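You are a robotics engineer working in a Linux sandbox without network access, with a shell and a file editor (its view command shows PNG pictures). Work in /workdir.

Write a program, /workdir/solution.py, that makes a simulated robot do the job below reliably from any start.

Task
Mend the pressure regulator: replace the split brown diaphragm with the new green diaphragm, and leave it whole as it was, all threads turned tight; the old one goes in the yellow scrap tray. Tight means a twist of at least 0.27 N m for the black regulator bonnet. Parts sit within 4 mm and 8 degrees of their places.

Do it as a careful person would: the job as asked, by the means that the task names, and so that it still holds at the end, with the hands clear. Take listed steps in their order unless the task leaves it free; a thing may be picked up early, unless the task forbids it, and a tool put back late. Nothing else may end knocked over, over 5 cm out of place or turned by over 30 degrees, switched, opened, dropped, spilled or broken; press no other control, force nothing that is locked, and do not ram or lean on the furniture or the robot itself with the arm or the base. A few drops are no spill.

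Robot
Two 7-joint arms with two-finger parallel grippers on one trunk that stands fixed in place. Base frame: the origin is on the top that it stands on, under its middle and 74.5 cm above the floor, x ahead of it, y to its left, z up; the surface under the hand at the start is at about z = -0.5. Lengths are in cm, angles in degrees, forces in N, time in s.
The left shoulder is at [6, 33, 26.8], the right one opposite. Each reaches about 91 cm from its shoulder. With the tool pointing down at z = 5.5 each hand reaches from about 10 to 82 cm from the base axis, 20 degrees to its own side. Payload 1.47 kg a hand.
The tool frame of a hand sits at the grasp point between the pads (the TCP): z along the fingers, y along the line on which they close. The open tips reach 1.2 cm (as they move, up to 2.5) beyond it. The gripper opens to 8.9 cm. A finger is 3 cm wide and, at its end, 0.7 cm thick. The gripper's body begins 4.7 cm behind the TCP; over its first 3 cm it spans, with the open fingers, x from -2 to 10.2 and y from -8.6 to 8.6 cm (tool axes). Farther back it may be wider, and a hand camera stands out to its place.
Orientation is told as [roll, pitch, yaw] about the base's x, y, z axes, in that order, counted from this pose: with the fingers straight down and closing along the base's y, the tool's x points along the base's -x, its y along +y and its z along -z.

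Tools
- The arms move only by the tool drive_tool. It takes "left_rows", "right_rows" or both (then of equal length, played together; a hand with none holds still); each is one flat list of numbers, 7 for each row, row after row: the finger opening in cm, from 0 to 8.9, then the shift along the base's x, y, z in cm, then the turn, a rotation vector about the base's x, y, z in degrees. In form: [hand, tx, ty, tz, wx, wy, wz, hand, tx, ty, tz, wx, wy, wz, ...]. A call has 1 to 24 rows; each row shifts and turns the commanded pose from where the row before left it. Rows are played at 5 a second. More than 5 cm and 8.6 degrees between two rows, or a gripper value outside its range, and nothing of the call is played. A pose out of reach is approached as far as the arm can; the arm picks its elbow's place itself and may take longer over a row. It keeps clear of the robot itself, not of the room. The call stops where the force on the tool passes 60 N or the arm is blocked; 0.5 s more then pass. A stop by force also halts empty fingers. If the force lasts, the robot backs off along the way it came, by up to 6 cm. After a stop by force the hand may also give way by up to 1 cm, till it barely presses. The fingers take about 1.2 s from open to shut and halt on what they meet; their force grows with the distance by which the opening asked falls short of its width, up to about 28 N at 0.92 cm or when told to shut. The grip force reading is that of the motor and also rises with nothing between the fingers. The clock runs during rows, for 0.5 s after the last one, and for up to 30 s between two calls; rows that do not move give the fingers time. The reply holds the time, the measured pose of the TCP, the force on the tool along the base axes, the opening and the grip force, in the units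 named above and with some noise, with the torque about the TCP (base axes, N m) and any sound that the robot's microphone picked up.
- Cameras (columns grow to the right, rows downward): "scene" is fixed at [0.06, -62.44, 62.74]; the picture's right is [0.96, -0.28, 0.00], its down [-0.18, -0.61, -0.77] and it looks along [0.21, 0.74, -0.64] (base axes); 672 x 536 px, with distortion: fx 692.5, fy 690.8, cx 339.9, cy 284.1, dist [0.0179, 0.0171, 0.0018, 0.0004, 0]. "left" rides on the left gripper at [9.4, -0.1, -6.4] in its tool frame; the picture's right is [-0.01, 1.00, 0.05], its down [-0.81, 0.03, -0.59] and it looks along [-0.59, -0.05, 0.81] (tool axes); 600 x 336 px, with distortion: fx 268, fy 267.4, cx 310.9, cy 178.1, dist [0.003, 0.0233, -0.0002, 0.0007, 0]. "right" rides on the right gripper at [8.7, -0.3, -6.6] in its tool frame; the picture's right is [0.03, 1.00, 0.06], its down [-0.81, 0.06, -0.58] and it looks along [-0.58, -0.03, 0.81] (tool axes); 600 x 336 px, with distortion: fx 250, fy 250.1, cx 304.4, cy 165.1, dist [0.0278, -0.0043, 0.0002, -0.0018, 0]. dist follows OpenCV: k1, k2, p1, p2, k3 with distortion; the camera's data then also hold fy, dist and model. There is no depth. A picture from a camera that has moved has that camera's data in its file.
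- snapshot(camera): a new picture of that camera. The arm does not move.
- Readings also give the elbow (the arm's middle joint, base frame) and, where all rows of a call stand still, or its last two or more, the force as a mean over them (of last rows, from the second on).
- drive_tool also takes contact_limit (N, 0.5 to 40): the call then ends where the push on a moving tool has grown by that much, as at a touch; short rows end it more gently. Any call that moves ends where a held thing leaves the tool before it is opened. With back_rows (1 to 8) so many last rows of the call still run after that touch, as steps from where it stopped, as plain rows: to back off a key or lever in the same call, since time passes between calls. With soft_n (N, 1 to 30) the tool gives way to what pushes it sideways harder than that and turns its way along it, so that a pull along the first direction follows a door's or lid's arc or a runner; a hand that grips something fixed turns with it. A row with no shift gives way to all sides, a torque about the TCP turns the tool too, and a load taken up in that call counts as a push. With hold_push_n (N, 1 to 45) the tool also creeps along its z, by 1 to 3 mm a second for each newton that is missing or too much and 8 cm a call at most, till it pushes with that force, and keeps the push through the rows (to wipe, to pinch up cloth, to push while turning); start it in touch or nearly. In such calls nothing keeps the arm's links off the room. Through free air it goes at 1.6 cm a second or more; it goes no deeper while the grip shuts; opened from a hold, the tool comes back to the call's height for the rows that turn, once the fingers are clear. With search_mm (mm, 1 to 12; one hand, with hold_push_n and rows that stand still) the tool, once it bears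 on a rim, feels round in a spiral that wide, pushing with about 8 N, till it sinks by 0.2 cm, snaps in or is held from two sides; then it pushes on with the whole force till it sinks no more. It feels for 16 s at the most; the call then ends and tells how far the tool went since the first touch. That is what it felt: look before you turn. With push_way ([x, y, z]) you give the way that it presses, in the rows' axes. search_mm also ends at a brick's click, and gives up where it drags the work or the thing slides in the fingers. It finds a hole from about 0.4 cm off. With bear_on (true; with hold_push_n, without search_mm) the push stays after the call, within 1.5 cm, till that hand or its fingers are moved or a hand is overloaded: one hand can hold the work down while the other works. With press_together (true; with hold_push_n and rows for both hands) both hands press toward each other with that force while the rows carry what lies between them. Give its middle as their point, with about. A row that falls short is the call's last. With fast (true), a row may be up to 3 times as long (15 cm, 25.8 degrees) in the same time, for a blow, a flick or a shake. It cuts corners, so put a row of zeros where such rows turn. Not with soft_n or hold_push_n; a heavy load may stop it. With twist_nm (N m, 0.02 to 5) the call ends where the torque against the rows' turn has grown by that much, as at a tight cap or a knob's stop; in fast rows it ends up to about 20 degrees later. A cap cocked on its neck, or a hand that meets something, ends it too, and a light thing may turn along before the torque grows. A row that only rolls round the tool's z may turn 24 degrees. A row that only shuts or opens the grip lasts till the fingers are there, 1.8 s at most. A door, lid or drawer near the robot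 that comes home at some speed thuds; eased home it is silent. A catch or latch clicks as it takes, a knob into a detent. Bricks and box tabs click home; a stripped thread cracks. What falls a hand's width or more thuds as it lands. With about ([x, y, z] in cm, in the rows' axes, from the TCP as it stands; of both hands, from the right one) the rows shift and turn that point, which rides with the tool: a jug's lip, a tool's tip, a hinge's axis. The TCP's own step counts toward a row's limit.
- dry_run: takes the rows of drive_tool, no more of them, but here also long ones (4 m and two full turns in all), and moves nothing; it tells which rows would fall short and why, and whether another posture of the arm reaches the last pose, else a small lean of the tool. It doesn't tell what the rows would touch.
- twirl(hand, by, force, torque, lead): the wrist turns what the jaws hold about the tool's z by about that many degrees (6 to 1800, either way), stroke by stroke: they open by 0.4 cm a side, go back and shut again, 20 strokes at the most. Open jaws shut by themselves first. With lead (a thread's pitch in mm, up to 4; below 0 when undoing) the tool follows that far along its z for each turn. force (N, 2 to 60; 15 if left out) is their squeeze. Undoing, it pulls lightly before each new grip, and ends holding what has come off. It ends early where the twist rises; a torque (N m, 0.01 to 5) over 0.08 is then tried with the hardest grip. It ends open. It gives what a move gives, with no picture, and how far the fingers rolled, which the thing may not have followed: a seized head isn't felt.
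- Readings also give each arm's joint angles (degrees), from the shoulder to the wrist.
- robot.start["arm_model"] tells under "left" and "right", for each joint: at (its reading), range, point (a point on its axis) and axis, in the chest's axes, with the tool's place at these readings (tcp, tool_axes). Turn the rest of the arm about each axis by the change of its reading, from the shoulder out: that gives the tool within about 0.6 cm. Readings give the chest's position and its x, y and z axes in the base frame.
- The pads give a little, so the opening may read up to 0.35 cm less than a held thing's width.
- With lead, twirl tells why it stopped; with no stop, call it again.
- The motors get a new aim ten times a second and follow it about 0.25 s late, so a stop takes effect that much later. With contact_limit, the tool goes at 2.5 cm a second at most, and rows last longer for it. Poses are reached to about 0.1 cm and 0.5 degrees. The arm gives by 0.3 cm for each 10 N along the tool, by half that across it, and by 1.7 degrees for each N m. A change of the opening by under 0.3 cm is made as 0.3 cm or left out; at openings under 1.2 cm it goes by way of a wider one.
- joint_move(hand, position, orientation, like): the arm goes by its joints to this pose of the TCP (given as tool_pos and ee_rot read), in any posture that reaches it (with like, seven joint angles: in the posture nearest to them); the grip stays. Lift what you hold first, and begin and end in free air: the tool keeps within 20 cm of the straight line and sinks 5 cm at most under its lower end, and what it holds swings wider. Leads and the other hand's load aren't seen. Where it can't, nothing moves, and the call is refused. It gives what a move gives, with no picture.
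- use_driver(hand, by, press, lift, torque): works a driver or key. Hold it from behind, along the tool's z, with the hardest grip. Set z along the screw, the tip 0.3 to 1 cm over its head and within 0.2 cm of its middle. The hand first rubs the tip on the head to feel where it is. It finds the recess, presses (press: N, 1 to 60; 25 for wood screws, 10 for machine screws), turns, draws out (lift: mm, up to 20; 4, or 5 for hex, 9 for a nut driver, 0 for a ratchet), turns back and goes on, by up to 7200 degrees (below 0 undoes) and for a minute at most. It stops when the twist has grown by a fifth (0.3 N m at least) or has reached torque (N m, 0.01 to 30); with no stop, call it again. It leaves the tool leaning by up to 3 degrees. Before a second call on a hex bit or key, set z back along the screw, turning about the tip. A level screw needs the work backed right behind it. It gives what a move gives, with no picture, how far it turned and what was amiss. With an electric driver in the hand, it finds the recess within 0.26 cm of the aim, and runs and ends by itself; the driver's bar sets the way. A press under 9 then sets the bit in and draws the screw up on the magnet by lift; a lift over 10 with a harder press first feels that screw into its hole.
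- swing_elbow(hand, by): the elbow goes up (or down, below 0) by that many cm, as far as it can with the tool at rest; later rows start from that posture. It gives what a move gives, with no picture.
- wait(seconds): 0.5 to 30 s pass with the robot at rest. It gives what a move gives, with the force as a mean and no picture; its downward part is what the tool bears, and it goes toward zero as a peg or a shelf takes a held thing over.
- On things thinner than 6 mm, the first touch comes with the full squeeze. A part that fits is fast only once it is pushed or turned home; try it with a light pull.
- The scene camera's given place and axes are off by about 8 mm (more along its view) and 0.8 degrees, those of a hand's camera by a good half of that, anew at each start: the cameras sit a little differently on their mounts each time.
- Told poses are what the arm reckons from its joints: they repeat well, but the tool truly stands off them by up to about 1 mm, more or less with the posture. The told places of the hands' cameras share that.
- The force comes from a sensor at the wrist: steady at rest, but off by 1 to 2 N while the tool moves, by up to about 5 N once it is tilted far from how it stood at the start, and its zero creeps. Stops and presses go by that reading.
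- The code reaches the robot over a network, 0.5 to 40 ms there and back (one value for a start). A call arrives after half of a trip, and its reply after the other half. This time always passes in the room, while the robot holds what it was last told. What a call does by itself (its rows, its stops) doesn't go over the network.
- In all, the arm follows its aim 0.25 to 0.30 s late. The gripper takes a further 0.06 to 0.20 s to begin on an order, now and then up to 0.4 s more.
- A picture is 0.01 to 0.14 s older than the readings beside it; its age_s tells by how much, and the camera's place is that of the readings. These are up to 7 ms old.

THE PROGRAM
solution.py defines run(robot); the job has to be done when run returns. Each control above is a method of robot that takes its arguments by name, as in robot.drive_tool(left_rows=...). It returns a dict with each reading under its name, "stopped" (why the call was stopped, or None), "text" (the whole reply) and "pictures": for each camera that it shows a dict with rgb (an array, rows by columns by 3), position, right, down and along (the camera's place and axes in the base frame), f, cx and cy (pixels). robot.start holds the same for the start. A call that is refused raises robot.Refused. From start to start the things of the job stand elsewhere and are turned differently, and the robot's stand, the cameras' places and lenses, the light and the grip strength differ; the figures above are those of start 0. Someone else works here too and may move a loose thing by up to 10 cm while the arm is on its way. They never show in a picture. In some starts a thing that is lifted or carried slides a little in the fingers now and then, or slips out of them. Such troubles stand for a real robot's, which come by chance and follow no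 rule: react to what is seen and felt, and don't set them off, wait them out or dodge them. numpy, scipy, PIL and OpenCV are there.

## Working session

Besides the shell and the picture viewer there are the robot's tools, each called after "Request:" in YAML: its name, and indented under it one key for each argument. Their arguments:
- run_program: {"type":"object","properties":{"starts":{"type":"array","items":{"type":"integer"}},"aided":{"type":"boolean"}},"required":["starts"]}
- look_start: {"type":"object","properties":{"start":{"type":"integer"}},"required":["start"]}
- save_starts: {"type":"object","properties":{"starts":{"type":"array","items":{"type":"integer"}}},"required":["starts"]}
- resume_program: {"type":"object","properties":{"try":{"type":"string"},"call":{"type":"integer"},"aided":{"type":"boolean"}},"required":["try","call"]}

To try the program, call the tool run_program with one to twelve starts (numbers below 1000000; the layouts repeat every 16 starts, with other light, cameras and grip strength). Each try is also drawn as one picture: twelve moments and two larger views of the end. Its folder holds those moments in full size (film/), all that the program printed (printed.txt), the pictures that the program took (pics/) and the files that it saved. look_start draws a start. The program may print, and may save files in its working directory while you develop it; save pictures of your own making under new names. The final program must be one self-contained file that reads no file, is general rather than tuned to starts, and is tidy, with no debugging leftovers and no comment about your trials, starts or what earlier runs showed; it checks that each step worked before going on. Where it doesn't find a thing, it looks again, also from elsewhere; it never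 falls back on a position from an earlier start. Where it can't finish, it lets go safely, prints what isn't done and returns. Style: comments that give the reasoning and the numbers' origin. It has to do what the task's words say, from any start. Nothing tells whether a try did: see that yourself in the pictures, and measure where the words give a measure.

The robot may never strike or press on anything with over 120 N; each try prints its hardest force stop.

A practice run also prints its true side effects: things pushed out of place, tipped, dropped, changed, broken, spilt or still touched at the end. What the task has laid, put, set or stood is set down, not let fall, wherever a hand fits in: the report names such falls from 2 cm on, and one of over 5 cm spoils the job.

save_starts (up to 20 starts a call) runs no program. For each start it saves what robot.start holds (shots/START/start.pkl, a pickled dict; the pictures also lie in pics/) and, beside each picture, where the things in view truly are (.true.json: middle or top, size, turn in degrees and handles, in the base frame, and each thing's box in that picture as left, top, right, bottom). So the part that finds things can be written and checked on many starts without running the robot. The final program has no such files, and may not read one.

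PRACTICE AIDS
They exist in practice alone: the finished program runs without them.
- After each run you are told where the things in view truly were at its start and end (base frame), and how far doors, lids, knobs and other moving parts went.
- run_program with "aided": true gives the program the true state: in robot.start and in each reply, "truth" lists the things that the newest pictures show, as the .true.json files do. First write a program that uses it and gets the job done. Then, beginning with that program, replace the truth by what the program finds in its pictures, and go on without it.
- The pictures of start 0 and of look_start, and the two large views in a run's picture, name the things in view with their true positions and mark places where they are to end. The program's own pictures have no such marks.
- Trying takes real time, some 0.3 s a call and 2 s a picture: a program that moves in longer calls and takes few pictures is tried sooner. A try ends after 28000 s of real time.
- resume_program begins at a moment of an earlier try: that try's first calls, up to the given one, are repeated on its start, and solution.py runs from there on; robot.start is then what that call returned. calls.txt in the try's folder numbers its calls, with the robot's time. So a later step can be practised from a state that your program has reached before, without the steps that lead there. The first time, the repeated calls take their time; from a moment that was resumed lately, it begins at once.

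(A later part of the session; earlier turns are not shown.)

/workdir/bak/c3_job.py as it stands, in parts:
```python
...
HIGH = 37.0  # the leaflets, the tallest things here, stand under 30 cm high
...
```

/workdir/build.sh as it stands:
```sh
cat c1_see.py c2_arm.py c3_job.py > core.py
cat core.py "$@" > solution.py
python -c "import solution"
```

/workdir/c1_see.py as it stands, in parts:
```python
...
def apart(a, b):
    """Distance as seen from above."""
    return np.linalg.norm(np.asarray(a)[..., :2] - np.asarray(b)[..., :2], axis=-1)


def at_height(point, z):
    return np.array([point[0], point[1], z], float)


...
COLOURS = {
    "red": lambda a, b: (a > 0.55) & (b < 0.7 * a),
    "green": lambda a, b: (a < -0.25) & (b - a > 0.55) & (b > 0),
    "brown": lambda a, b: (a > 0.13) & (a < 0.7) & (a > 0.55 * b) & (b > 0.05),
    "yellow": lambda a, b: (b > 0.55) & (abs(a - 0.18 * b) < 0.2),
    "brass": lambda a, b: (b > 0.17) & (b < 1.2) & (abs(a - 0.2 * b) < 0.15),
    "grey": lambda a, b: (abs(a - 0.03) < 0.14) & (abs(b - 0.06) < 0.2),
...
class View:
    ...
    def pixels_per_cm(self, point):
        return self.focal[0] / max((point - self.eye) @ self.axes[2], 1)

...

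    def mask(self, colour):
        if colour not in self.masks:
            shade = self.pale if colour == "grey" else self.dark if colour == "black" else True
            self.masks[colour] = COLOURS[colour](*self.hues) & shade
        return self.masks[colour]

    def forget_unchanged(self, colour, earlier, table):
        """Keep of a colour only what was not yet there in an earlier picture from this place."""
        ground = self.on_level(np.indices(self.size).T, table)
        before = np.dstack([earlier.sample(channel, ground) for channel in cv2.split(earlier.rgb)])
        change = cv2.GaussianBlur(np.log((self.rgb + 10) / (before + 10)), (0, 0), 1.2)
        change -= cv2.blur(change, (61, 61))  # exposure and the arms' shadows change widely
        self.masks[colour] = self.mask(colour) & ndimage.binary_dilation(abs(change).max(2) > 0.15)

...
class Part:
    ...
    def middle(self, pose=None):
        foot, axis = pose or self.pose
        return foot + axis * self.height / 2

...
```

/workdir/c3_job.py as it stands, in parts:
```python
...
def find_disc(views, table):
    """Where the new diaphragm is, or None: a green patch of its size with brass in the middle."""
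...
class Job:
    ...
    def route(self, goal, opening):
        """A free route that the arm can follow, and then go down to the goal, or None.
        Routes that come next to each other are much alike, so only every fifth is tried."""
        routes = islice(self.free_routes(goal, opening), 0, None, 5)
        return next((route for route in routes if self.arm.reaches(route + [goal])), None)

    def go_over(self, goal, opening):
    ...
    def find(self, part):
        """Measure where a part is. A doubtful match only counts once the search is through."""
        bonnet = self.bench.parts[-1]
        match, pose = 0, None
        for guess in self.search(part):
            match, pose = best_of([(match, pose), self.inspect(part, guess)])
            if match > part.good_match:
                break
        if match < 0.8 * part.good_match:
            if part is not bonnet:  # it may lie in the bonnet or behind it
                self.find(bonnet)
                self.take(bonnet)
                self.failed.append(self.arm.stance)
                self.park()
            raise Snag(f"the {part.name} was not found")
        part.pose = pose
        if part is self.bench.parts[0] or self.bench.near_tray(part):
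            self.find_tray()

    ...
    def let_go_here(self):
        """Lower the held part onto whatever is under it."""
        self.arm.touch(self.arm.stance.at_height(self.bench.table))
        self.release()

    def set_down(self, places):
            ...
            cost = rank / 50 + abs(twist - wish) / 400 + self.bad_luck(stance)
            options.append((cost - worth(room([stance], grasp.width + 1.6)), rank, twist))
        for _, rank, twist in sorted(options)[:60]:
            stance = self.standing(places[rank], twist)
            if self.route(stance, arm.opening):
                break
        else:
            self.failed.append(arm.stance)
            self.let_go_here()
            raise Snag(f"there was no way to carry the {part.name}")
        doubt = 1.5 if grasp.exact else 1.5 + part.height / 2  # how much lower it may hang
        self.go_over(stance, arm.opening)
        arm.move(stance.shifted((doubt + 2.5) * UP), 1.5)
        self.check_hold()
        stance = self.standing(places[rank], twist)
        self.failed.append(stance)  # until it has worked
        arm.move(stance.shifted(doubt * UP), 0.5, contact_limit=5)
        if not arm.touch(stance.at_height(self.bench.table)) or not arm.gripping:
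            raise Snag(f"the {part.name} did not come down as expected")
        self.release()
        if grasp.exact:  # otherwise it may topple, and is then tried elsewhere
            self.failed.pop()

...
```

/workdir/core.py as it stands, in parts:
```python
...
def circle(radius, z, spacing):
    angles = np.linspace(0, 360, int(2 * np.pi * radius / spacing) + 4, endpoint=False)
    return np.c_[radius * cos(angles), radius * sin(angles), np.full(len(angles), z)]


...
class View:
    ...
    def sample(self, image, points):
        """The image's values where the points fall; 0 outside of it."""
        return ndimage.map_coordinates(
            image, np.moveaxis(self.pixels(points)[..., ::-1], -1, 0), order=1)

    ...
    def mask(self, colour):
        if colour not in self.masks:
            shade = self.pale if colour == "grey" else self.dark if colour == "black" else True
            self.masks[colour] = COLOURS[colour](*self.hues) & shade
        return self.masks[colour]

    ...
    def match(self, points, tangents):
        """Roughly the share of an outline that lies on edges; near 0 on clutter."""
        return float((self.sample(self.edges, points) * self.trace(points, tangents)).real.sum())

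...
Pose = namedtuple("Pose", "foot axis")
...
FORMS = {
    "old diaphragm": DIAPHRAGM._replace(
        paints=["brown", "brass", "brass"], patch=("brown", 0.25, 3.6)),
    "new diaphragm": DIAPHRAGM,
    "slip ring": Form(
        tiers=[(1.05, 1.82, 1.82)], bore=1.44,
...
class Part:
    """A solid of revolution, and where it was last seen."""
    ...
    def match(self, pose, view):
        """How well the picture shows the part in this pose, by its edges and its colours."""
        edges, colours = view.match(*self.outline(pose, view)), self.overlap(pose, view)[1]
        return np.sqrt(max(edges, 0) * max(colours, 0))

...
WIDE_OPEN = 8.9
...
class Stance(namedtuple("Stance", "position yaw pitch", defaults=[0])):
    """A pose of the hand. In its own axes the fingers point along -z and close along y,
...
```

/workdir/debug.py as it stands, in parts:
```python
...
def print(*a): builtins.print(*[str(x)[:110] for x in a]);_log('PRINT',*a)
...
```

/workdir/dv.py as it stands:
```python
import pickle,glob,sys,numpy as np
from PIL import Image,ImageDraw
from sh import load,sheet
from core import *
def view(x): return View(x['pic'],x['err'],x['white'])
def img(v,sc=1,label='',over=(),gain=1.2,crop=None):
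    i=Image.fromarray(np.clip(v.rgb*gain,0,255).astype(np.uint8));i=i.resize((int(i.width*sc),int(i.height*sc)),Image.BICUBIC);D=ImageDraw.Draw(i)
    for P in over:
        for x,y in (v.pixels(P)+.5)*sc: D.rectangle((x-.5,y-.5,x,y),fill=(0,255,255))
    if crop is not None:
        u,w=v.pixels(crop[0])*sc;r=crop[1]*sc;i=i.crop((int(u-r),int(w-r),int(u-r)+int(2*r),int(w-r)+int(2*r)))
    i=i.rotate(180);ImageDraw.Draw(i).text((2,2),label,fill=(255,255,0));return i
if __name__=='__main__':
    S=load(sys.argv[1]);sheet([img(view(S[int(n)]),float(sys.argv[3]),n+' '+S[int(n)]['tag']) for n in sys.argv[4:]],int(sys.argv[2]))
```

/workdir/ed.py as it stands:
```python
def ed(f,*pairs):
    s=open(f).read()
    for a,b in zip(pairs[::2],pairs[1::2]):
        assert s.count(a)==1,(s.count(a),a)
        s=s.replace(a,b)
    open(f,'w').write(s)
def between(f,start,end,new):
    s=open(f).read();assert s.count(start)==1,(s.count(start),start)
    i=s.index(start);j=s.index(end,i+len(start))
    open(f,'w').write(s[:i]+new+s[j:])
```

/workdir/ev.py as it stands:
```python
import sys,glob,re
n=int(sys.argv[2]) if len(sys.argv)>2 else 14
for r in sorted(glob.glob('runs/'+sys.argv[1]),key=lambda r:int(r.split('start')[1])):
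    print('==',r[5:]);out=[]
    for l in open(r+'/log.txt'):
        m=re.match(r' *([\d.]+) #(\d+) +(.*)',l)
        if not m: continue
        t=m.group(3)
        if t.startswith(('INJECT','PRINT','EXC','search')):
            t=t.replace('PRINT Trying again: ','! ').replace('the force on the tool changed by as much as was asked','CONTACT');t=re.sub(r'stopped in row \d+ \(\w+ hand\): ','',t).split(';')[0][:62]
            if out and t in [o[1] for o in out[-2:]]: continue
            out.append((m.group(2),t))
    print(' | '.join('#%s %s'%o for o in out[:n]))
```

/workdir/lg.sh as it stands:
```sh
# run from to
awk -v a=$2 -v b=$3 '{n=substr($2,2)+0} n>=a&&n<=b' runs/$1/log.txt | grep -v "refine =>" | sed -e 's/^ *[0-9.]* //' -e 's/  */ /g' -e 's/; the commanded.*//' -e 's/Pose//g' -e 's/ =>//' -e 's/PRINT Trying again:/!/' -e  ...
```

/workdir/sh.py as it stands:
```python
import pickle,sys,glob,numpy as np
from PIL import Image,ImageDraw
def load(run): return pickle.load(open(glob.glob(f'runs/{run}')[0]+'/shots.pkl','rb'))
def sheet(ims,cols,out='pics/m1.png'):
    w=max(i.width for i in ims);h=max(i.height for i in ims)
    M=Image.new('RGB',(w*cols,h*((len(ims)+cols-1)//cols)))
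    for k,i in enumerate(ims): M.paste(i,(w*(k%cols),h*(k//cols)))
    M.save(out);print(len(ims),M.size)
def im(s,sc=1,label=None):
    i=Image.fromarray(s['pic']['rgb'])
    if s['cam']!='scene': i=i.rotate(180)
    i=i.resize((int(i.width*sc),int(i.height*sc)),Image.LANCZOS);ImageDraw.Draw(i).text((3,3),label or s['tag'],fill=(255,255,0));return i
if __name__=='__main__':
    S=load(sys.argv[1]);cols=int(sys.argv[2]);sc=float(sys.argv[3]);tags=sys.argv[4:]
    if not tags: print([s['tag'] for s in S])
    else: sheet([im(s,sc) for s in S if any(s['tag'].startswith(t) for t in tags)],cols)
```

```bash
cd /workdir && cat > t27.py <<'E'
from dv import *
import core,os
np.set_printoptions(precision=2,suppress=True,linewidth=200)
D=pickle.load(open('seats.pkl','rb'))+pickle.load(open('discs.pkl','rb'));R=[]
L=((.75,5,5),(.75,5,7),(.75,7,7),(1.2,5,5),(1.2,5,7))
for x,sc,ss in D:
    p=Part(x[2],FORMS[x[2]],sc);pose=Pose(x[4],x[5]);V=[view(s) for s in ss];m=[]
    for lim,o,d in L:
        for v in V:
            a,b=v.hues;y=cv2.dilate(cv2.erode(np.uint8(v.mask('yellow')),np.ones((o,o))),np.ones((o+d-1,)*2))
            v.masks['brass']=(b > 0.17) & (b < lim) & (abs(a - 0.2 * b) < 0.15)&(y==0)
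        m.append(min(p.match(pose,v) for v in V))
    R.append((x[2]+' TF'[1+int(x[8]>3)],m))
for k in sorted({r[0] for r in R}):
    M=np.array([r[1] for r in R if r[0]==k]);print(k,len(M))
    for i,lim in enumerate(L):
        s=np.sort(M[:,i]);print('  ',lim,s[::-1][:8] if k[-1]=='F' else s[:8],np.median(s).round(2))
E
OMP_NUM_THREADS=1 python t27.py
```

```text
new diaphragmT 267
   (0.75, 5, 5) [0.51 0.56 0.57 0.57 0.57 0.58 0.58 0.58] 0.71
   (0.75, 5, 7) [0.46 0.55 0.55 0.56 0.56 0.57 0.57 0.57] 0.7
   (0.75, 7, 7) [0.46 0.55 0.56 0.57 0.57 0.57 0.57 0.57] 0.71
   (1.2, 5, 5) [0.51 0.56 0.57 0.57 0.57 0.58 0.58 0.58] 0.71
   (1.2, 5, 7) [0.46 0.55 0.55 0.56 0.56 0.57 0.57 0.57] 0.7
old diaphragmT 256
   (0.75, 5, 5) [0.44 0.45 0.45 0.45 0.47 0.47 0.53 0.55] 0.7
   (0.75, 5, 7) [0.44 0.45 0.45 0.45 0.47 0.47 0.51 0.53] 0.69
   (0.75, 7, 7) [0.44 0.45 0.45 0.45 0.47 0.47 0.53 0.54] 0.71
   (1.2, 5, 5) [0.44 0.45 0.45 0.45 0.47 0.47 0.53 0.55] 0.7
   (1.2, 5, 7) [0.44 0.45 0.45 0.45 0.47 0.47 0.51 0.53] 0.69
spring seatF 22
   (0.75, 5, 5) [0.18 0.17 0.16 0.16 0.16 0.15 0.13 0.07] 0.06
   (0.75, 5, 7) [0.17 0.17 0.16 0.16 0.16 0.15 0.13 0.07] 0.06
   (0.75, 7, 7) [0.17 0.17 0.16 0.16 0.16 0.15 0.13 0.07] 0.06
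   (1.2, 5, 5) [0.18 0.17 0.16 0.16 0.16 0.15 0.13 0.07] 0.06
   (1.2, 5, 7) [0.17 0.17 0.16 0.16 0.16 0.15 0.13 0.07] 0.06
spring seatT 366
   (0.75, 5, 5) [0.3  0.32 0.33 0.33 0.33 0.35 0.35 0.37] 0.54
   (0.75, 5, 7) [0.3  0.32 0.33 0.33 0.33 0.35 0.35 0.37] 0.53
   (0.75, 7, 7) [0.3  0.32 0.33 0.33 0.33 0.35 0.36 0.37] 0.53
   (1.2, 5, 5) [0.3  0.32 0.33 0.33 0.33 0.35 0.35 0.37] 0.54
   (1.2, 5, 7) [0.3  0.32 0.33 0.33 0.33 0.35 0.35 0.37] 0.53
```

```bash
cd /workdir && python - <<'E'
from ed import *
ed('c1_see.py','(b > 0.17) & (b < 1.2)','(b > 0.17) & (b < 0.75)',
'''    def mask(self, colour):
        if colour not in self.masks:
            shade = self.pale if colour == "grey" else self.dark if colour == "black" else True
            self.masks[colour] = COLOURS[colour](*self.hues) & shade
        return self.masks[colour]
''','''    def mask(self, colour):
        if colour not in self.masks:
            mask = COLOURS[colour](*self.hues)
            if colour == "grey":
                mask &= self.pale
            elif colour == "black":
                mask &= self.dark
            elif colour == "brass":  # the blurred border of anything yellow has the same hue
                cores = cv2.erode(np.uint8(self.mask("yellow")), np.ones((7, 7)))
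                mask &= cv2.dilate(cores, np.ones((11, 11))) == 0
            self.masks[colour] = mask
        return self.masks[colour]
''')
ed('c3_job.py','''            self.let_go_here()
        self.go_over(self.arm.ready, WIDE_OPEN)


def run''','''            self.let_go_here()
        arm = self.arm
        straight_up = Stance(at_height(arm.stance.position, HIGH), arm.stance.yaw)
        self.go_over(arm.ready if self.route(arm.ready, WIDE_OPEN) else straight_up, WIDE_OPEN)


def run''')
E
sh build.sh debug.py chaos.py
cat > t28.py <<'E'
from dv import *
import re
np.set_printoptions(precision=1,suppress=True)
for r in sorted(glob.glob('runs/0[23]*')):
    if int(r[5:8])<25: continue
    l=[l for l in open(r+'/log.txt') if 'survey =>' in l]
    if not l: print(r,'none');continue
    old=np.array(re.findall(r'\[(.*?)\]',l[0])[-1].split(),float)
    S=load(r[5:]);d=find_disc([view(s) for s in S[:8]],-.5)
    if d is None or apart(d,old)>1: print(r,old,d)
print('done')
E
(OMP_NUM_THREADS=1 python tp.py pos fallen neg > tp.out 2>&1 &) ; OMP_NUM_THREADS=1 python t28.py
cat > t29.py <<'E'
from dv import *
rows=[x for x in pickle.load(open('locs.pkl','rb')) if x[2]!='spring seat' and x[8]>3 and x[3]>.33 and '028_start49' not in x[0]]
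rows+=[x for x in pickle.load(open('locs.pkl','rb')) if x[2]!='spring seat' and x[8]<1.2 and x[3]<.4][::2]
I=[]
for x in rows[:24]:
    S=load(x[0]);p=Part(x[2],FORMS[x[2]],1.04);pose=Pose(x[4],x[5])
    for n in x[6:8]:
        v=view(S[n]);k=v.pixels_per_cm(p.middle(pose))
        I.append(img(v,18/k,'%s%.2f %s %s'%('TF'[int(x[8]>3)],x[3],x[2][:3],x[0][1:3]+'_'+x[0][9:]),crop=(p.middle(pose),3.2*k)).resize((104,104)))
sheet(I,12)
E
python t29.py
```

```text
done
48 (1248, 416)
```

View /workdir/pics/m1.png

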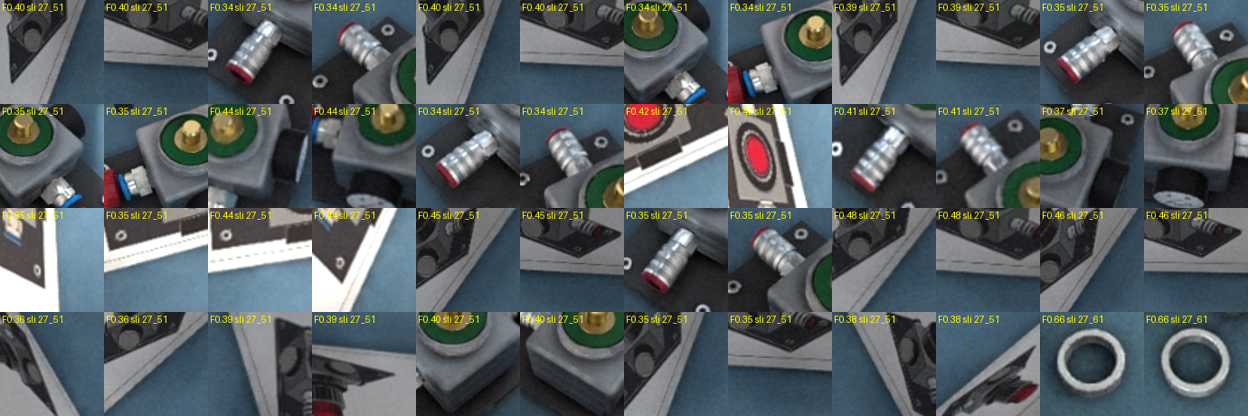

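```bash
cd /workdir && python - <<'E'
from ed import *
ed('c3_job.py','if match < 0.8 * part.good_match:','if match < 0.9 * part.good_match:')
E
while pgrep -f tp.py >/dev/null; do sleep 5; [ $((SECONDS)) -gt 540 ] && break; done; cat tp.out | cut -c1-200 | tail -40
```

```text
(no output)
```

```bash
cd /workdir && ps aux | grep "tp.py" | grep -v grep | cut -c1-150; cat tp.py; cat tp.out; uptime
```

```text
from dv import *
import time,collections,multiprocessing as mp
cv2.setNumThreads(1)
D=pickle.load(open('pairs.pkl','rb'));F=pickle.load(open('fallen.pkl','rb'))
def err(p,pose,t):
    su=p.surface(pose);tt=t['tilt'];tt=min(tt,180-tt) if p.bore else tt
    if tt<3: return np.linalg.norm(pose.foot-at_height(t['centre'],t['foot_top_z'][0])),abs(tilt(pose.axis)-tt)
    return np.linalg.norm((su.max(0)+su.min(0))/2-t['centre']),abs(tilt(pose.axis)-tt)
def job(a):
    kind,i=a;x=(F if kind=='fallen' else D)[i];rng=np.random.default_rng(i);V=[view(s) for s in x['shots']];k=x['k']
    if kind=='fallen':
        p=Part(k,FORMS[k],x['s']);m,pose=p.locate(p.around(x['t']['centre']+rng.normal(0,.3,3),UP),V,lambda q:True) if k!='bonnet' else (1,None)
        return (k,kind,i,m,*err(p,pose,x['t'])) if pose else None
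    t=x['T'].get(k)
    if not t or 3<t['tilt']<177 or apart(t['centre'],x['shots'][0]['stance'][0])>1.5: return None
    foot=at_height(t['centre'],t['foot_top_z'][0]);home=apart(foot,x['o'])<1
    if kind=='neg':
        names=list(FORMS);c=names[names.index(k)+1:] if home else [n for n in names if n!=k]
        if home and k=='new diaphragm':c=c+['old diaphragm']
        if not c: return None
        k2=c[rng.integers(len(c))] if i%2 else c[0];p=Part(k2,FORMS[k2],x['s']);m,pose=p.locate(Pose(x['o']+p.seat*UP if home else foot,UP),V,lambda q:True)
        return k2,kind,i,m,k,home
    p=Part(k,FORMS[k],x['s']);m,pose=p.locate(Pose(foot+rng.normal(0,.1 if home else .4,3),UP),V,lambda q:True)
    return (k,'home' if home else 'off',i,m,*err(p,pose,t))
if __name__=='__main__':
    J=[(kind,i) for kind in sys.argv[1:] for i in range(len(F if kind=='fallen' else D))];t0=time.time()
    R=collections.defaultdict(list)
    for r in mp.Pool(2).map(job,J,4):
        if r:R[r[:2]].append(r[2:])
    for k in sorted(R):
        a=R[k]
        if k[1]=='neg': print(k,len(a),['%d:%.2f %s%s'%(i,m,o,'@' if h else '') for i,m,o,h in sorted(a,key=lambda r:-r[1])[:6]]);continue
        lim=(.5,10) if k[1]=='fallen' else (.3,3);ok=[r for r in a if r[2]<lim[0] and r[3]<lim[1]]
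        print(k,len(a),np.percentile([r[1] for r in ok],[0,10,50]).round(2),'bad',['%d:%.2f e%.1f t%.0f'%r for r in a if r not in ok])
    print(time.time()-t0)
 18:13:42 up  9:03,  0 users,  load average: 2.00, 1.14, 0.55
```

```bash
cd /workdir && for i in $(seq 110); do [ -s tp.out ] && break; sleep 5; done; cut -c1-220 tp.out
```

```text
('bonnet', 'home') 18 [0.57 0.59 0.64] bad []
('bonnet', 'neg') 56 ['160:0.19 spring seat@', '99:0.19 spring', '62:0.19 spring seat@', '279:0.19 spring seat@', '293:0.18 spring seat@', '243:0.18 slip ring']
('bonnet', 'off') 25 [0.55 0.62 0.67] bad []
('new diaphragm', 'home') 23 [0.58 0.6  0.63] bad []
('new diaphragm', 'neg') 42 ['148:0.18 old diaphragm', '94:0.17 old diaphragm', '42:0.17 old diaphragm', '297:0.17 old diaphragm', '298:0.17 old diaphragm', '240:0.17 old diaphragm']
('new diaphragm', 'off') 25 [0.67 0.72 0.76] bad []
('old diaphragm', 'fallen') 27 [0.42 0.48 0.69] bad []
('old diaphragm', 'home') 23 [0.56 0.58 0.61] bad []
('old diaphragm', 'neg') 73 ['207:0.18 new diaphragm', '206:0.18 new diaphragm', '150:0.17 new diaphragm', '268:0.17 new diaphragm', '222:0.17 new diaphragm', '314:0.17 new diaphragm']
('old diaphragm', 'off') 28 [0.64 0.69 0.72] bad ['239:0.74 e0.3 t0']
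('slip ring', 'fallen') 8 [0.47 0.48 0.53] bad ['9:0.65 e0.2 t10', '11:0.65 e0.1 t10', '41:0.35 e0.3 t37', '44:0.40 e2.2 t37']
('slip ring', 'home') 26 [0.55 0.57 0.63] bad []
('slip ring', 'neg') 27 ['84:0.30 new diaphragm@', '242:0.29 new diaphragm@', '194:0.27 new diaphragm@', '124:0.27 new diaphragm@', '96:0.25 new diaphragm@', '56:0.25 new diaphragm@']
('slip ring', 'off') 25 [0.66 0.67 0.71] bad []
('spring', 'fallen') 26 [0.46 0.63 0.67] bad ['12:0.05 e3.8 t50', '45:0.20 e1.5 t59', '49:0.04 e1.6 t59', '53:0.06 e1.2 t44', '55:0.26 e1.5 t21']
('spring', 'home') 24 [0.56 0.59 0.65] bad []
('spring', 'neg') 34 ['205:0.37 old diaphragm', '129:0.32 old diaphragm', '135:0.32 old diaphragm', '223:0.28 new diaphragm@', '52:0.27 slip ring@', '80:0.27 slip ring@']
('spring', 'off') 25 [0.72 0.74 0.76] bad []
('spring seat', 'fallen') 8 [0.44 0.44 0.47] bad ['26:0.41 e0.6 t102']
('spring seat', 'home') 24 [0.5  0.51 0.55] bad []
('spring seat', 'neg') 39 ['285:0.48 new diaphragm', '17:0.45 old diaphragm', '83:0.43 new diaphragm', '177:0.43 old diaphragm', '193:0.43 new diaphragm', '5:0.38 old diaphragm']
('spring seat', 'off') 23 [0.47 0.51 0.54] bad []
401.6511962413788
```

```bash
cd /workdir && sed -i 's/if match < 0.9 \* part.good_match:/if match < 0.85 * part.good_match:/' c3_job.py && sh build.sh debug.py chaos.py && cp core.py bak/core_032.py; df -h . | tail -1
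```

```text
/dev/vda        252G   18G   64G  22% /
```

Request:
run_program:
  starts: [66,88,86,87,89,90,91,92,94,95]
  aided: true

```text
start 66: the program ran to its end; ended at 1209 s after 1099 calls; force stops 0; side effects: none; picture: runs/032_start66/film.png
truly, at the start (base frame, cm): new green diaphragm middle [49.8, -16.7, 0.4], turned 175.0 degrees; black regulator bonnet middle [26.3, 11.0, 8.8], turned -83.0 degrees; red adjusting cap middle [26.3, 11.0, 12.8], turned -83.0 degrees; yellow scrap tray top [12.3, 2.9, 0.0], turned 82.0 degrees; regulator leaflet middle [50.9, 9.4, 13.0], turned -83.0 degrees; red hose plug middle [26.0, 49.6, 0.3], turned -83.0 degrees; red hose plug middle [25.3, 56.4, 0.3], turned -81.0 degrees
truly, at the end (base frame, cm): black regulator bonnet middle [26.3, 11.0, 8.8], turned -154.0 degrees; red adjusting cap middle [26.3, 11.0, 12.8], turned -154.0 degrees; split brown diaphragm middle [12.4, 3.1, 0.8], turned -128.0 degrees; yellow scrap tray top [12.3, 3.0, 0.0], turned 82.0 degrees
The regulator is mended and the old diaphragm is in the tray.

start 88: the program ran to its end; ended at 1955 s after 1731 calls; force stops 0; side effects: none; picture: runs/032_start88/film.png
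truly, at the start (base frame, cm): new green diaphragm middle [1.0, 14.0, 0.7], turned 177.0 degrees; black regulator bonnet middle [26.5, 6.5, 9.0], turned -95.0 degrees; red adjusting cap middle [26.5, 6.5, 12.9], turned -95.0 degrees; yellow scrap tray top [26.3, -10.6, 0.3], turned 24.0 degrees; regulator leaflet middle [51.1, 2.4, 13.0], turned -97.0 degrees; yellow scrap tray middle [26.3, -10.6, 0.9], turned 24.0 degrees
truly, at the end (base frame, cm): new green diaphragm middle [1.0, 14.0, 0.7], turned 177.0 degrees; white slip ring middle [23.7, -6.5, 0.4], turned -52.0 degrees; yellow range spring middle [20.1, -1.3, 0.9], turned 46.0 degrees; brass spring seat middle [42.9, 38.2, 1.0], turned 111.0 degrees; black regulator bonnet middle [36.0, 31.1, 3.9], turned -49.0 degrees; red adjusting cap middle [36.0, 31.1, 7.8], turned -49.0 degrees; split brown diaphragm middle [16.5, -21.2, 0.7], turned -94.0 degrees; yellow scrap tray top [27.0, -14.0, 0.3], turned 33.0 degrees; red hose plug middle [32.5, 50.0, 0.6], turned -70.0 degrees; red air hose middle [22.7, 46.3, 0.3]
Stopped: the old diaphragm was not found. Not in place or not tight: old diaphragm, new diaphragm, slip ring, spring, spring seat, bonnet.

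start 86: the program ran to its end; ended at 1122 s after 996 calls; force stops 0; side effects: none; picture: runs/032_start86/film.png
truly, at the start (base frame, cm): new green diaphragm middle [52.7, -46.4, 0.0], turned -131.0 degrees; black regulator bonnet middle [37.0, -14.5, 7.7], turned -92.0 degrees; red adjusting cap middle [37.0, -14.5, 11.4], turned -92.0 degrees; yellow scrap tray top [37.0, -33.1, -0.4], turned -5.0 degrees; yellow scrap tray middle [37.0, -33.1, 0.4], turned -5.0 degrees; regulator leaflet middle [61.5, -9.5, 13.3], turned -92.0 degrees
truly, at the end (base frame, cm): black regulator bonnet middle [37.0, -14.5, 7.7], turned 116.0 degrees; red adjusting cap middle [37.0, -14.5, 11.4], turned 116.0 degrees; split brown diaphragm middle [37.1, -33.2, 0.4], turned -124.0 degrees; yellow scrap tray top [37.0, -33.1, -0.4], turned -5.0 degrees; yellow scrap tray middle [37.0, -33.1, 0.4], turned -5.0 degrees
The regulator is mended and the old diaphragm is in the tray.

start 87: the program ran to its end; ended at 1329 s after 1148 calls; force stops 0; side effects: none; picture: runs/032_start87/film.png
truly, at the start (base frame, cm): new green diaphragm middle [9.0, -5.5, 0.7], turned -33.0 degrees; black regulator bonnet middle [27.8, 15.9, 8.6], turned -89.0 degrees; red adjusting cap middle [27.8, 15.9, 12.3], turned -89.0 degrees; yellow scrap tray top [30.0, -1.0, 0.3], turned 94.0 degrees; yellow scrap tray middle [30.0, -1.0, 1.0], turned 94.0 degrees; regulator leaflet middle [51.5, 14.1, 13.8], turned -90.0 degrees; red hose plug middle [27.6, 57.9, 0.6], turned -89.0 degrees
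truly, at the end (base frame, cm): black regulator bonnet middle [27.8, 15.9, 8.6], turned 156.0 degrees; red adjusting cap middle [27.8, 15.9, 12.3], turned 156.0 degrees; split brown diaphragm middle [30.2, -1.0, 1.1], turned 42.0 degrees; yellow scrap tray top [30.0, -1.0, 0.3], turned 93.0 degrees
The regulator is mended and the old diaphragm is in the tray.

start 89: the program ran to its end; ended at 3270 s after 2941 calls; force stops 0; side effects: none; picture: runs/032_start89/film.png
truly, at the start (base frame, cm): new green diaphragm middle [19.0, -10.1, 0.3], turned -16.0 degrees; black regulator bonnet middle [26.6, 15.5, 8.0], turned -88.0 degrees; red adjusting cap middle [26.6, 15.5, 11.6], turned -88.0 degrees; yellow scrap tray top [27.6, -4.8, 0.0], turned -78.0 degrees; regulator leaflet middle [49.7, 18.8, 13.8], turned -86.0 degrees; yellow scrap tray middle [27.6, -4.8, 0.7], turned -78.0 degrees; red hose plug middle [25.6, 57.5, 0.3], turned -88.0 degrees
truly, at the end (base frame, cm): new green diaphragm middle [19.0, -10.1, 0.3], turned -16.0 degrees; white slip ring middle [26.6, 15.5, 5.6], turned -88.0 degrees; yellow range spring middle [22.0, 5.0, 1.3], turned -88.0 degrees; brass spring seat middle [34.0, 5.0, 1.3], turned -102.0 degrees; thrust bearing middle [34.0, 5.0, 1.3], turned -102.0 degrees; black regulator bonnet middle [44.0, -11.0, 3.3], turned -102.0 degrees; red adjusting cap middle [44.0, -11.0, 6.9], turned -102.0 degrees; split brown diaphragm middle [26.6, 15.5, 5.7], turned -88.0 degrees; yellow scrap tray top [27.6, -4.8, 0.0], turned -78.0 degrees
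solution.py:392: RuntimeWarning: Mean of empty slice.
  agreement *= np.maximum(2 * shared / (total + 1), 0.01) ** drawn[canvas > 0].mean()
  ret = ret.dtype.type(ret / rcount)
Stopped: the slip ring was not found. Not in place or not tight: old diaphragm, new diaphragm, slip ring, spring, spring seat, bonnet.

start 90: the program ran to its end; ended at 1975 s after 1826 calls; force stops 0; side effects: none; picture: runs/032_start90/film.png
truly, at the start (base frame, cm): new green diaphragm middle [22.0, -10.4, 0.7], turned -105.0 degrees; black regulator bonnet middle [30.7, 14.1, 8.3], turned -97.0 degrees; red adjusting cap middle [30.7, 14.1, 11.9], turned -97.0 degrees; yellow scrap tray top [34.2, -7.4, 0.4], turned -84.0 degrees; regulator leaflet middle [53.7, 11.0, 13.2], turned -99.0 degrees; yellow scrap tray middle [34.2, -7.4, 1.0], turned -84.0 degrees; red hose plug middle [35.7, 49.7, 0.7], turned -97.0 degrees
truly, at the end (base frame, cm): white slip ring middle [30.7, 14.1, 6.0], turned 59.0 degrees; yellow range spring middle [30.7, 14.1, 7.2], turned -112.0 degrees; brass spring seat middle [30.7, 14.1, 10.1], turned -98.0 degrees; thrust bearing middle [30.7, 14.1, 10.1], turned -98.0 degrees; black regulator bonnet middle [30.7, 14.1, 8.3], turned 151.0 degrees; red adjusting cap middle [30.7, 14.1, 11.9], turned 151.0 degrees; split brown diaphragm middle [34.4, -7.4, 1.1], turned -118.0 degrees; yellow scrap tray top [34.2, -7.4, 0.4], turned -84.0 degrees
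The regulator is mended and the old diaphragm is in the tray.

start 91: the program ran to its end; ended at 1226 s after 1407 calls; force stops 0; side effects: none; picture: runs/032_start91/film.png
truly, at the start (base frame, cm): new green diaphragm middle [39.1, -25.8, 0.4], turned 118.0 degrees; black regulator bonnet middle [29.6, -29.7, 8.3], turned -94.0 degrees; red adjusting cap middle [29.6, -29.7, 12.1], turned -94.0 degrees; yellow scrap tray top [26.4, -47.8, -0.1], turned -172.0 degrees; yellow scrap tray middle [26.4, -47.8, 0.6], turned -172.0 degrees; regulator leaflet middle [53.7, -25.4, 12.9], turned -92.0 degrees; red hose plug middle [28.5, 8.4, 0.3], turned -97.0 degrees; red air hose middle [18.5, 13.4, 0.0]
truly, at the end (base frame, cm): black regulator bonnet middle [29.6, -29.7, 8.3], turned 153.0 degrees; red adjusting cap middle [29.6, -29.7, 12.1], turned 153.0 degrees; split brown diaphragm middle [26.5, -48.2, 0.7], turned -153.0 degrees; yellow scrap tray top [26.5, -48.1, -0.1], turned -172.0 degrees; regulator leaflet middle [53.7, -25.4, 12.9], turned -92.0 degrees; yellow scrap tray middle [26.5, -48.1, 0.6], turned -172.0 degrees
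The regulator is mended and the old diaphragm is in the tray.

start 92: the program ran to its end; ended at 1205 s after 1031 calls; force stops 0; side effects: none; picture: runs/032_start92/film.png
truly, at the start (base frame, cm): new green diaphragm middle [43.8, -24.9, 0.2], turned 60.0 degrees; black regulator bonnet middle [35.8, -23.6, 8.2], turned -89.0 degrees; red adjusting cap middle [35.8, -23.6, 12.0], turned -89.0 degrees; yellow scrap tray top [37.8, -42.5, -0.3], turned -76.0 degrees; regulator leaflet middle [59.7, -25.4, 12.7], turned -88.0 degrees; yellow scrap tray middle [37.8, -42.5, 0.4], turned -76.0 degrees; red hose plug middle [32.8, 18.7, 0.1], turned -93.0 degrees; red hose plug middle [32.9, 24.0, 0.1], turned -96.0 degrees
truly, at the end (base frame, cm): black regulator bonnet middle [35.8, -23.6, 8.2], turned -146.0 degrees; red adjusting cap middle [35.8, -23.6, 12.0], turned -146.0 degrees; split brown diaphragm middle [37.7, -42.6, 0.6], turned 176.0 degrees; yellow scrap tray top [37.8, -42.5, -0.3], turned -76.0 degrees; yellow scrap tray middle [37.8, -42.5, 0.4], turned -76.0 degrees; regulator leaflet middle [60.5, -26.0, 12.7], turned -91.0 degrees
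The regulator is mended and the old diaphragm is in the tray.

start 94: the program ran to its end; ended at 1162 s after 1036 calls; force stops 0; side effects: none; picture: runs/032_start94/film.png
truly, at the start (base frame, cm): new green diaphragm middle [43.2, -12.3, 0.6], turned 53.0 degrees; black regulator bonnet middle [22.2, 9.9, 8.5], turned -93.0 degrees; red adjusting cap middle [22.2, 9.9, 12.2], turned -93.0 degrees; yellow scrap tray top [21.9, -7.6, 0.2], turned 78.0 degrees; regulator leaflet middle [48.0, 15.3, 13.9], turned -92.0 degrees; yellow scrap tray middle [21.9, -7.6, 0.9], turned 78.0 degrees; red hose plug middle [20.7, 50.4, 0.5], turned -118.0 degrees
truly, at the end (base frame, cm): black regulator bonnet middle [22.2, 9.9, 8.5], turned 109.0 degrees; red adjusting cap middle [22.2, 9.9, 12.2], turned 109.0 degrees; split brown diaphragm middle [21.6, -7.4, 1.0], turned -104.0 degrees; yellow scrap tray top [21.9, -7.6, 0.2], turned 78.0 degrees
The regulator is mended and the old diaphragm is in the tray.

start 95: the program ran to its end; ended at 1112 s after 964 calls; force stops 0; side effects: none; picture: runs/032_start95/film.png
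truly, at the start (base frame, cm): new green diaphragm middle [30.1, 20.5, 0.1], turned -178.0 degrees; black regulator bonnet middle [31.3, 0.2, 8.3], turned -89.0 degrees; red adjusting cap middle [31.3, 0.2, 12.2], turned -89.0 degrees; yellow scrap tray top [30.8, -23.4, -0.4], turned -47.0 degrees; regulator leaflet middle [55.3, -0.6, 12.1], turned -88.0 degrees; yellow scrap tray middle [30.8, -23.4, 0.3], turned -47.0 degrees; red hose plug middle [33.2, 38.4, 0.0], turned -93.0 degrees
truly, at the end (base frame, cm): new green diaphragm middle [31.3, 0.1, 5.8], turned 169.0 degrees; black regulator bonnet middle [31.3, 0.2, 8.3], turned -124.0 degrees; red adjusting cap middle [31.3, 0.2, 12.2], turned -124.0 degrees; split brown diaphragm middle [31.1, -23.4, 0.5], turned -7.0 degrees; yellow scrap tray top [30.8, -23.4, -0.4], turned -47.0 degrees; yellow scrap tray middle [30.8, -23.4, 0.3], turned -47.0 degrees
The regulator is mended and the old diaphragm is in the tray.
```

```bash
cd /workdir && python ev.py '032_*' 16 | sed 's/ Pose([^|]*//g; s/| #[0-9]* ! drop [a-z ]*//g; s/| #[0-9]* PRINT The reg.*//'; grep "locate => <slip ring>" runs/032_start89/log.txt | head -8 | cut -c1-150; grep "calibrate =>\|scale" runs/032_start89/log.txt| cut -c1-150;  grep "old diaphragm\|find_tray" runs/032_start88/log.txt | grep -v refine | head -22 | cut -c1-160
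```

```text
== 032_start66
#274 INJECT <spring seat>| #408 INJECT <slip ring>
== 032_start86
#183 INJECT <bonnet>| #288 INJECT <spring>| #368 INJECT <old diaphragm>| #450 INJECT <new diaphragm>| #545 ! the new diaphragm slipped 
== 032_start87
#180 INJECT <bonnet>| #336 INJECT <slip ring>| #398 INJECT <old diaphragm>| #437 ! the old diaphragm did not come down as expected | #469 ! the held thing left the tool | #529 ! the old diaphragm slipped 
== 032_start88
#184 ! the held thing left the tool | #622 ! the old diaphragm was not found | #1076 INJECT <bonnet>| #1290 ! the old diaphragm was not found | #1724 PRINT Stopped: the old diaphragm was not found. Not in place o
== 032_start89
#185 INJECT <bonnet>| #655 ! the slip ring was not found | #2934 PRINT Stopped: the slip ring was not found. Not in place or no
== 032_start90
#195 INJECT <bonnet>| #458 ! the bonnet was not found | #941 INJECT <old diaphragm>| #1087 INJECT <new diaphragm>| #1182 INJECT <slip ring>
== 032_start91
#156 INJECT <bonnet>| #265 INJECT <spring>| #340 INJECT <old diaphragm>| #374 ! the arm fell short | #787 ! there was no way to carry the old diaphragm | #917 INJECT <new diaphragm>
== 032_start92
#152 INJECT <bonnet>| #228 INJECT <spring seat>| #268 INJECT <spring>| #572 ! the spring has moved 
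== 032_start94
#185 INJECT <bonnet>| #406 INJECT <new diaphragm>| #517 INJECT <slip ring>
== 032_start95
#190 INJECT <bonnet>| #399 INJECT <old diaphragm>| #755 ! the bonnet has moved 
 344.6 #302   locate => <slip ring> (0.19 Pose([26.75 15.33  5.58] t90 h134)) (V40 V41) true [26.6 15.5  5.6] 5.10 0
 449.1 #391   locate => <slip ring> (0.19 Pose([34.16  5.87  0.9 ] t62 h-165)) (V46 V47) true [26.6 15.5  5.6] 5.10 0
 536.0 #467   locate => <slip ring> (0.00 Pose([42.41  9.58  4.4 ] t79 h78)) (V52 V53) true [26.6 15.5  5.6] 5.10 0
 547.1 #476   locate => <slip ring> (0.16 Pose([35.18  4.86  2.39] t63 h154)) (V54 V55) true [26.6 15.5  5.6] 5.10 0
 606.0 #527   locate => <slip ring> (0.04 Pose([34.31  4.78  0.01] t0 h0)) (V60 V61) true [26.6 15.5  5.6] 5.10 0
 700.9 #601   locate => <slip ring> (0.10 Pose([38.35 28.48  2.43] t90 h7)) (V66 V67) true [26.6 15.5  5.6] 5.10 0
 777.0 #672   locate => <slip ring> (0.27 Pose([26.86 16.17  4.47] t66 h-96)) (V73 V74) true [26.6 15.5  5.6] 5.10 0
 841.8 #743   locate => <slip ring> (0.16 Pose([34.33  4.8   2.44] t90 h47)) (V79 V80) true [26.6 15.5  5.6] 5.10 0
  66.2 #59  calibrate => left 8 [26.62 15.44 12.45] [ 0.25  0.12 -0.04 -0.05 -0.01 -0.16]
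 110.7 #98  calibrate => right 8 [26.59 15.49 12.42] [ 0.08  0.23 -0.33 -0.5   0.03  0.19]
 129.7 #106 set_up => None [26.59 15.49 -0.43] scale 1.002
 279.0 #237  find_tray => [ 27.07 -13.96   0.31] 32.01 [5.75 3.76]
 427.6 #392   locate => <old diaphragm> (0.00 Pose([26.85  6.31  4.14] t0 h0)) (V61 V62) true [ 16.5 -21.2   0.7] -0.10 0
 427.6 #392  inspect => <old diaphragm> impossible
 453.7 #420  fit_any_way_up => <old diaphragm> (0.37 Pose([21.58 37.68  2.33] t144 h-79)) (V64 V65)
 478.1 #434   locate => <old diaphragm> (0.03 Pose([21.91 36.75  3.75] t137 h-90)) (V67 V68) true [ 16.5 -21.2   0.7] -0.10 0
 702.9 #622 PRINT Trying again: the old diaphragm was not found
 723.2 #641   locate => <old diaphragm> (0.00 Pose([26.84  6.32  3.96] t0 h0)) (V86 V87) true [ 16.5 -21.2   0.7] -0.10 0
 723.2 #641  inspect => <old diaphragm> impossible
 746.4 #668  fit_any_way_up => <old diaphragm> (0.24 Pose([23.49 40.34  1.56] t141 h-44)) (V89 V90)
 767.9 #683   locate => <old diaphragm> (0.00 Pose([22.23 42.92 -0.43] t137 h-65)) (V92 V93) true [ 16.5 -21.2   0.7] -0.10 0
 767.9 #683  inspect => <old diaphragm> impossible
 959.4 #846 PRINT Trying again: the old diaphragm was not found
 971.4 #859   locate => <old diaphragm> (0.07 Pose([26.57  6.32  4.75] t0 h0)) (V111 V112) true [ 16.5 -21.2   0.7] -0.10 0
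 996.1 #888  fit_any_way_up => <old diaphragm> (0.20 Pose([23.41 41.25  1.09] t145 h-46)) (V114 V115)
1024.0 #910   locate => <old diaphragm> (0.07 Pose([22.84 39.22  0.43] t29 h50)) (V117 V118) true [ 16.5 -21.2   0.7] -0.10 0
1226.3 #1089   locate => <old diaphragm> (0.07 Pose([26.96  6.07  4.61] t0 h0)) (V135 V136) true [ 16.5 -21.2   0.7] -0.10 0
1251.0 #1116  fit_any_way_up => <old diaphragm> (0.22 Pose([23.9  37.73  3.42] t144 h-46)) (V138 V139)
1271.8 #1130   locate => <old diaphragm> (0.03 Pose([22.22 36.8   3.85] t137 h-94)) (V141 V142) true [ 16.5 -21.2   0.7] -0.10 0
1455.9 #1290 PRINT Trying again: the old diaphragm was not found
1476.4 #1310   locate => <old diaphragm> (0.00 Pose([26.54  6.6   4.26] t0 h0)) (V160 V161) true [ 16.5 -21.2   0.7] -0.10 0
1476.4 #1310  inspect => <old diaphragm> impossible
1501.8 #1339  fit_any_way_up => <old diaphragm> (0.21 Pose([23.6  39.99  1.93] t145 h-46)) (V164 V163)
```

```bash
cd /workdir && cat > t30.py <<'E'
from dv import *
np.set_printoptions(precision=2,suppress=True)
S=load('032_start89');c=np.array([26.6,15.5,5.6]);I=[]
for n in (0,4,40,41): print(n,S[n]['cam'],S[n]['white'])
for n in (40,41):
    v=view(S[n]);I.append(img(v,1,str(n),gain=1))
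    P=c+circle(1.63,.5,.3);print([np.percentile(v.sample(h,P),[10,50,90]) for h in v.hues],v.sample(np.float32(v.pale),P).mean(),np.median([v.sample(ch,P) for ch in cv2.split(v.rgb)],1))
I+=[img(view(S[4]),1,'4',gain=1)]
v=view(S[40]);v.rgb=np.dstack([v.mask('grey'),v.pale,COLOURS['grey'](*v.hues)])*255.;I.append(img(v,1,'mask',gain=1))
sheet(I,2)
E
python t30.py; sh lg.sh 032_start88 175 392 170 | grep -v "dry \|nudge" | head -30
```

```text
0 left [1.07 0.99 0.95]
4 right [1.15 0.96 0.89]
40 right [1.15 0.96 0.89]
41 right [1.15 0.96 0.89]
[array([-0.12, -0.12, -0.12]), array([-0.08, -0.08, -0.07])] 1.0 [141.21 160.12 174.22]
[array([-0.13, -0.12, -0.12]), array([-0.09, -0.08, -0.07])] 1.0 [129.89 146.51 159.35]
4 (1200, 672)
#181 park
#184 > heard: thud
#184 > stopped in row 6 (left hand): the held thing left the tool
#184 ! stopped in row 6 (left hand): the held thing left the tool
#196 locate <bonnet> (0.19 ([30.11 -0.18 6.21] t99 h118)) (V28 V29) true [ 16.4 -10. 2.2] -1.80 100
#221 fit_any_way_up <bonnet> (0.59 ([16.78 -5.92 2.97] t100 h-97)) (V30 V32)
#221 fit_any_way_up <bonnet> (0.21 ([ 39.62 -14. 3.48] t90 h61)) (V31 V33)
#231 locate <bonnet> (0.64 ([16.78 -6.08 2.81] t99 h-97)) (V34 V35) true [ 16.4 -10. 2.2] -1.80 100
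#237 find_tray [ 27.07 -13.96 0.31] 32.01 [5.75 3.76]
#248 locate <spring seat> (0.08 ([23.95 5.71 7.4 ] t19 h42)) (V37 V38)
#275 fit_any_way_up <spring seat> (0.42 ([ 17.49 -18.84 2.21] t135 h-116)) (V41 V42)
#275 fit_any_way_up <spring seat> (0.22 ([14.81 -7.55 1.66] t60 h75)) (V42 V39)
#285 locate <spring seat> (0.38 ([ 17.11 -20.81 2.81] t150 h-130)) (V43 V44)
#294 locate <spring> (0.04 ([26.95 6.96 3.74] t24 h-93)) (V45 V46) true [16.7 -4.8 1.4] -0.30 106
#321 fit_any_way_up <spring> (0.72 ([15.95 -3.25 1.03] t75 h-64)) (V47 V49)
#336 locate <spring> (0.50 ([15.97 -3.39 0.86] t72 h-64)) (V51 V52) true [16.7 -4.8 1.4] -0.30 106
#346 locate <slip ring> (0.00 ([26.44 6.47 4.46] t0 h0)) (V53 V54) true [23.7 -6.5 0.4] -0.10 180
#346 inspect <slip ring> impossible
#372 fit_any_way_up <slip ring> (0.65 ([23.6 -6.58 -0.23] t2 h108)) (V58 V57)
#372 fit_any_way_up <slip ring> (0.23 ([28.88 10.13 4.61] t88 h-136)) (V58 V57)
#372 fit_any_way_up <slip ring> (0.22 ([27.2 3.52 3.43] t83 h-61)) (V57 V56)
#372 fit_any_way_up <slip ring> (0.16 ([26.82 6.19 5.16] t33 h115)) (V55 V58)
#372 fit_any_way_up <slip ring> (0.17 ([ 1.98 13.89 0.24] t18 h-3)) (V58 V57)
#382 locate <slip ring> (0.71 ([23.7 -6.49 -0.2 ] t0 h0)) (V59 V60) true [23.7 -6.5 0.4] -0.10 180
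#392 locate <old diaphragm> (0.00 ([26.85 6.31 4.14] t0 h0)) (V61 V62) true [ 16.5 -21.2 0.7] -0.10 0
#392 inspect <old diaphragm> impossible
```

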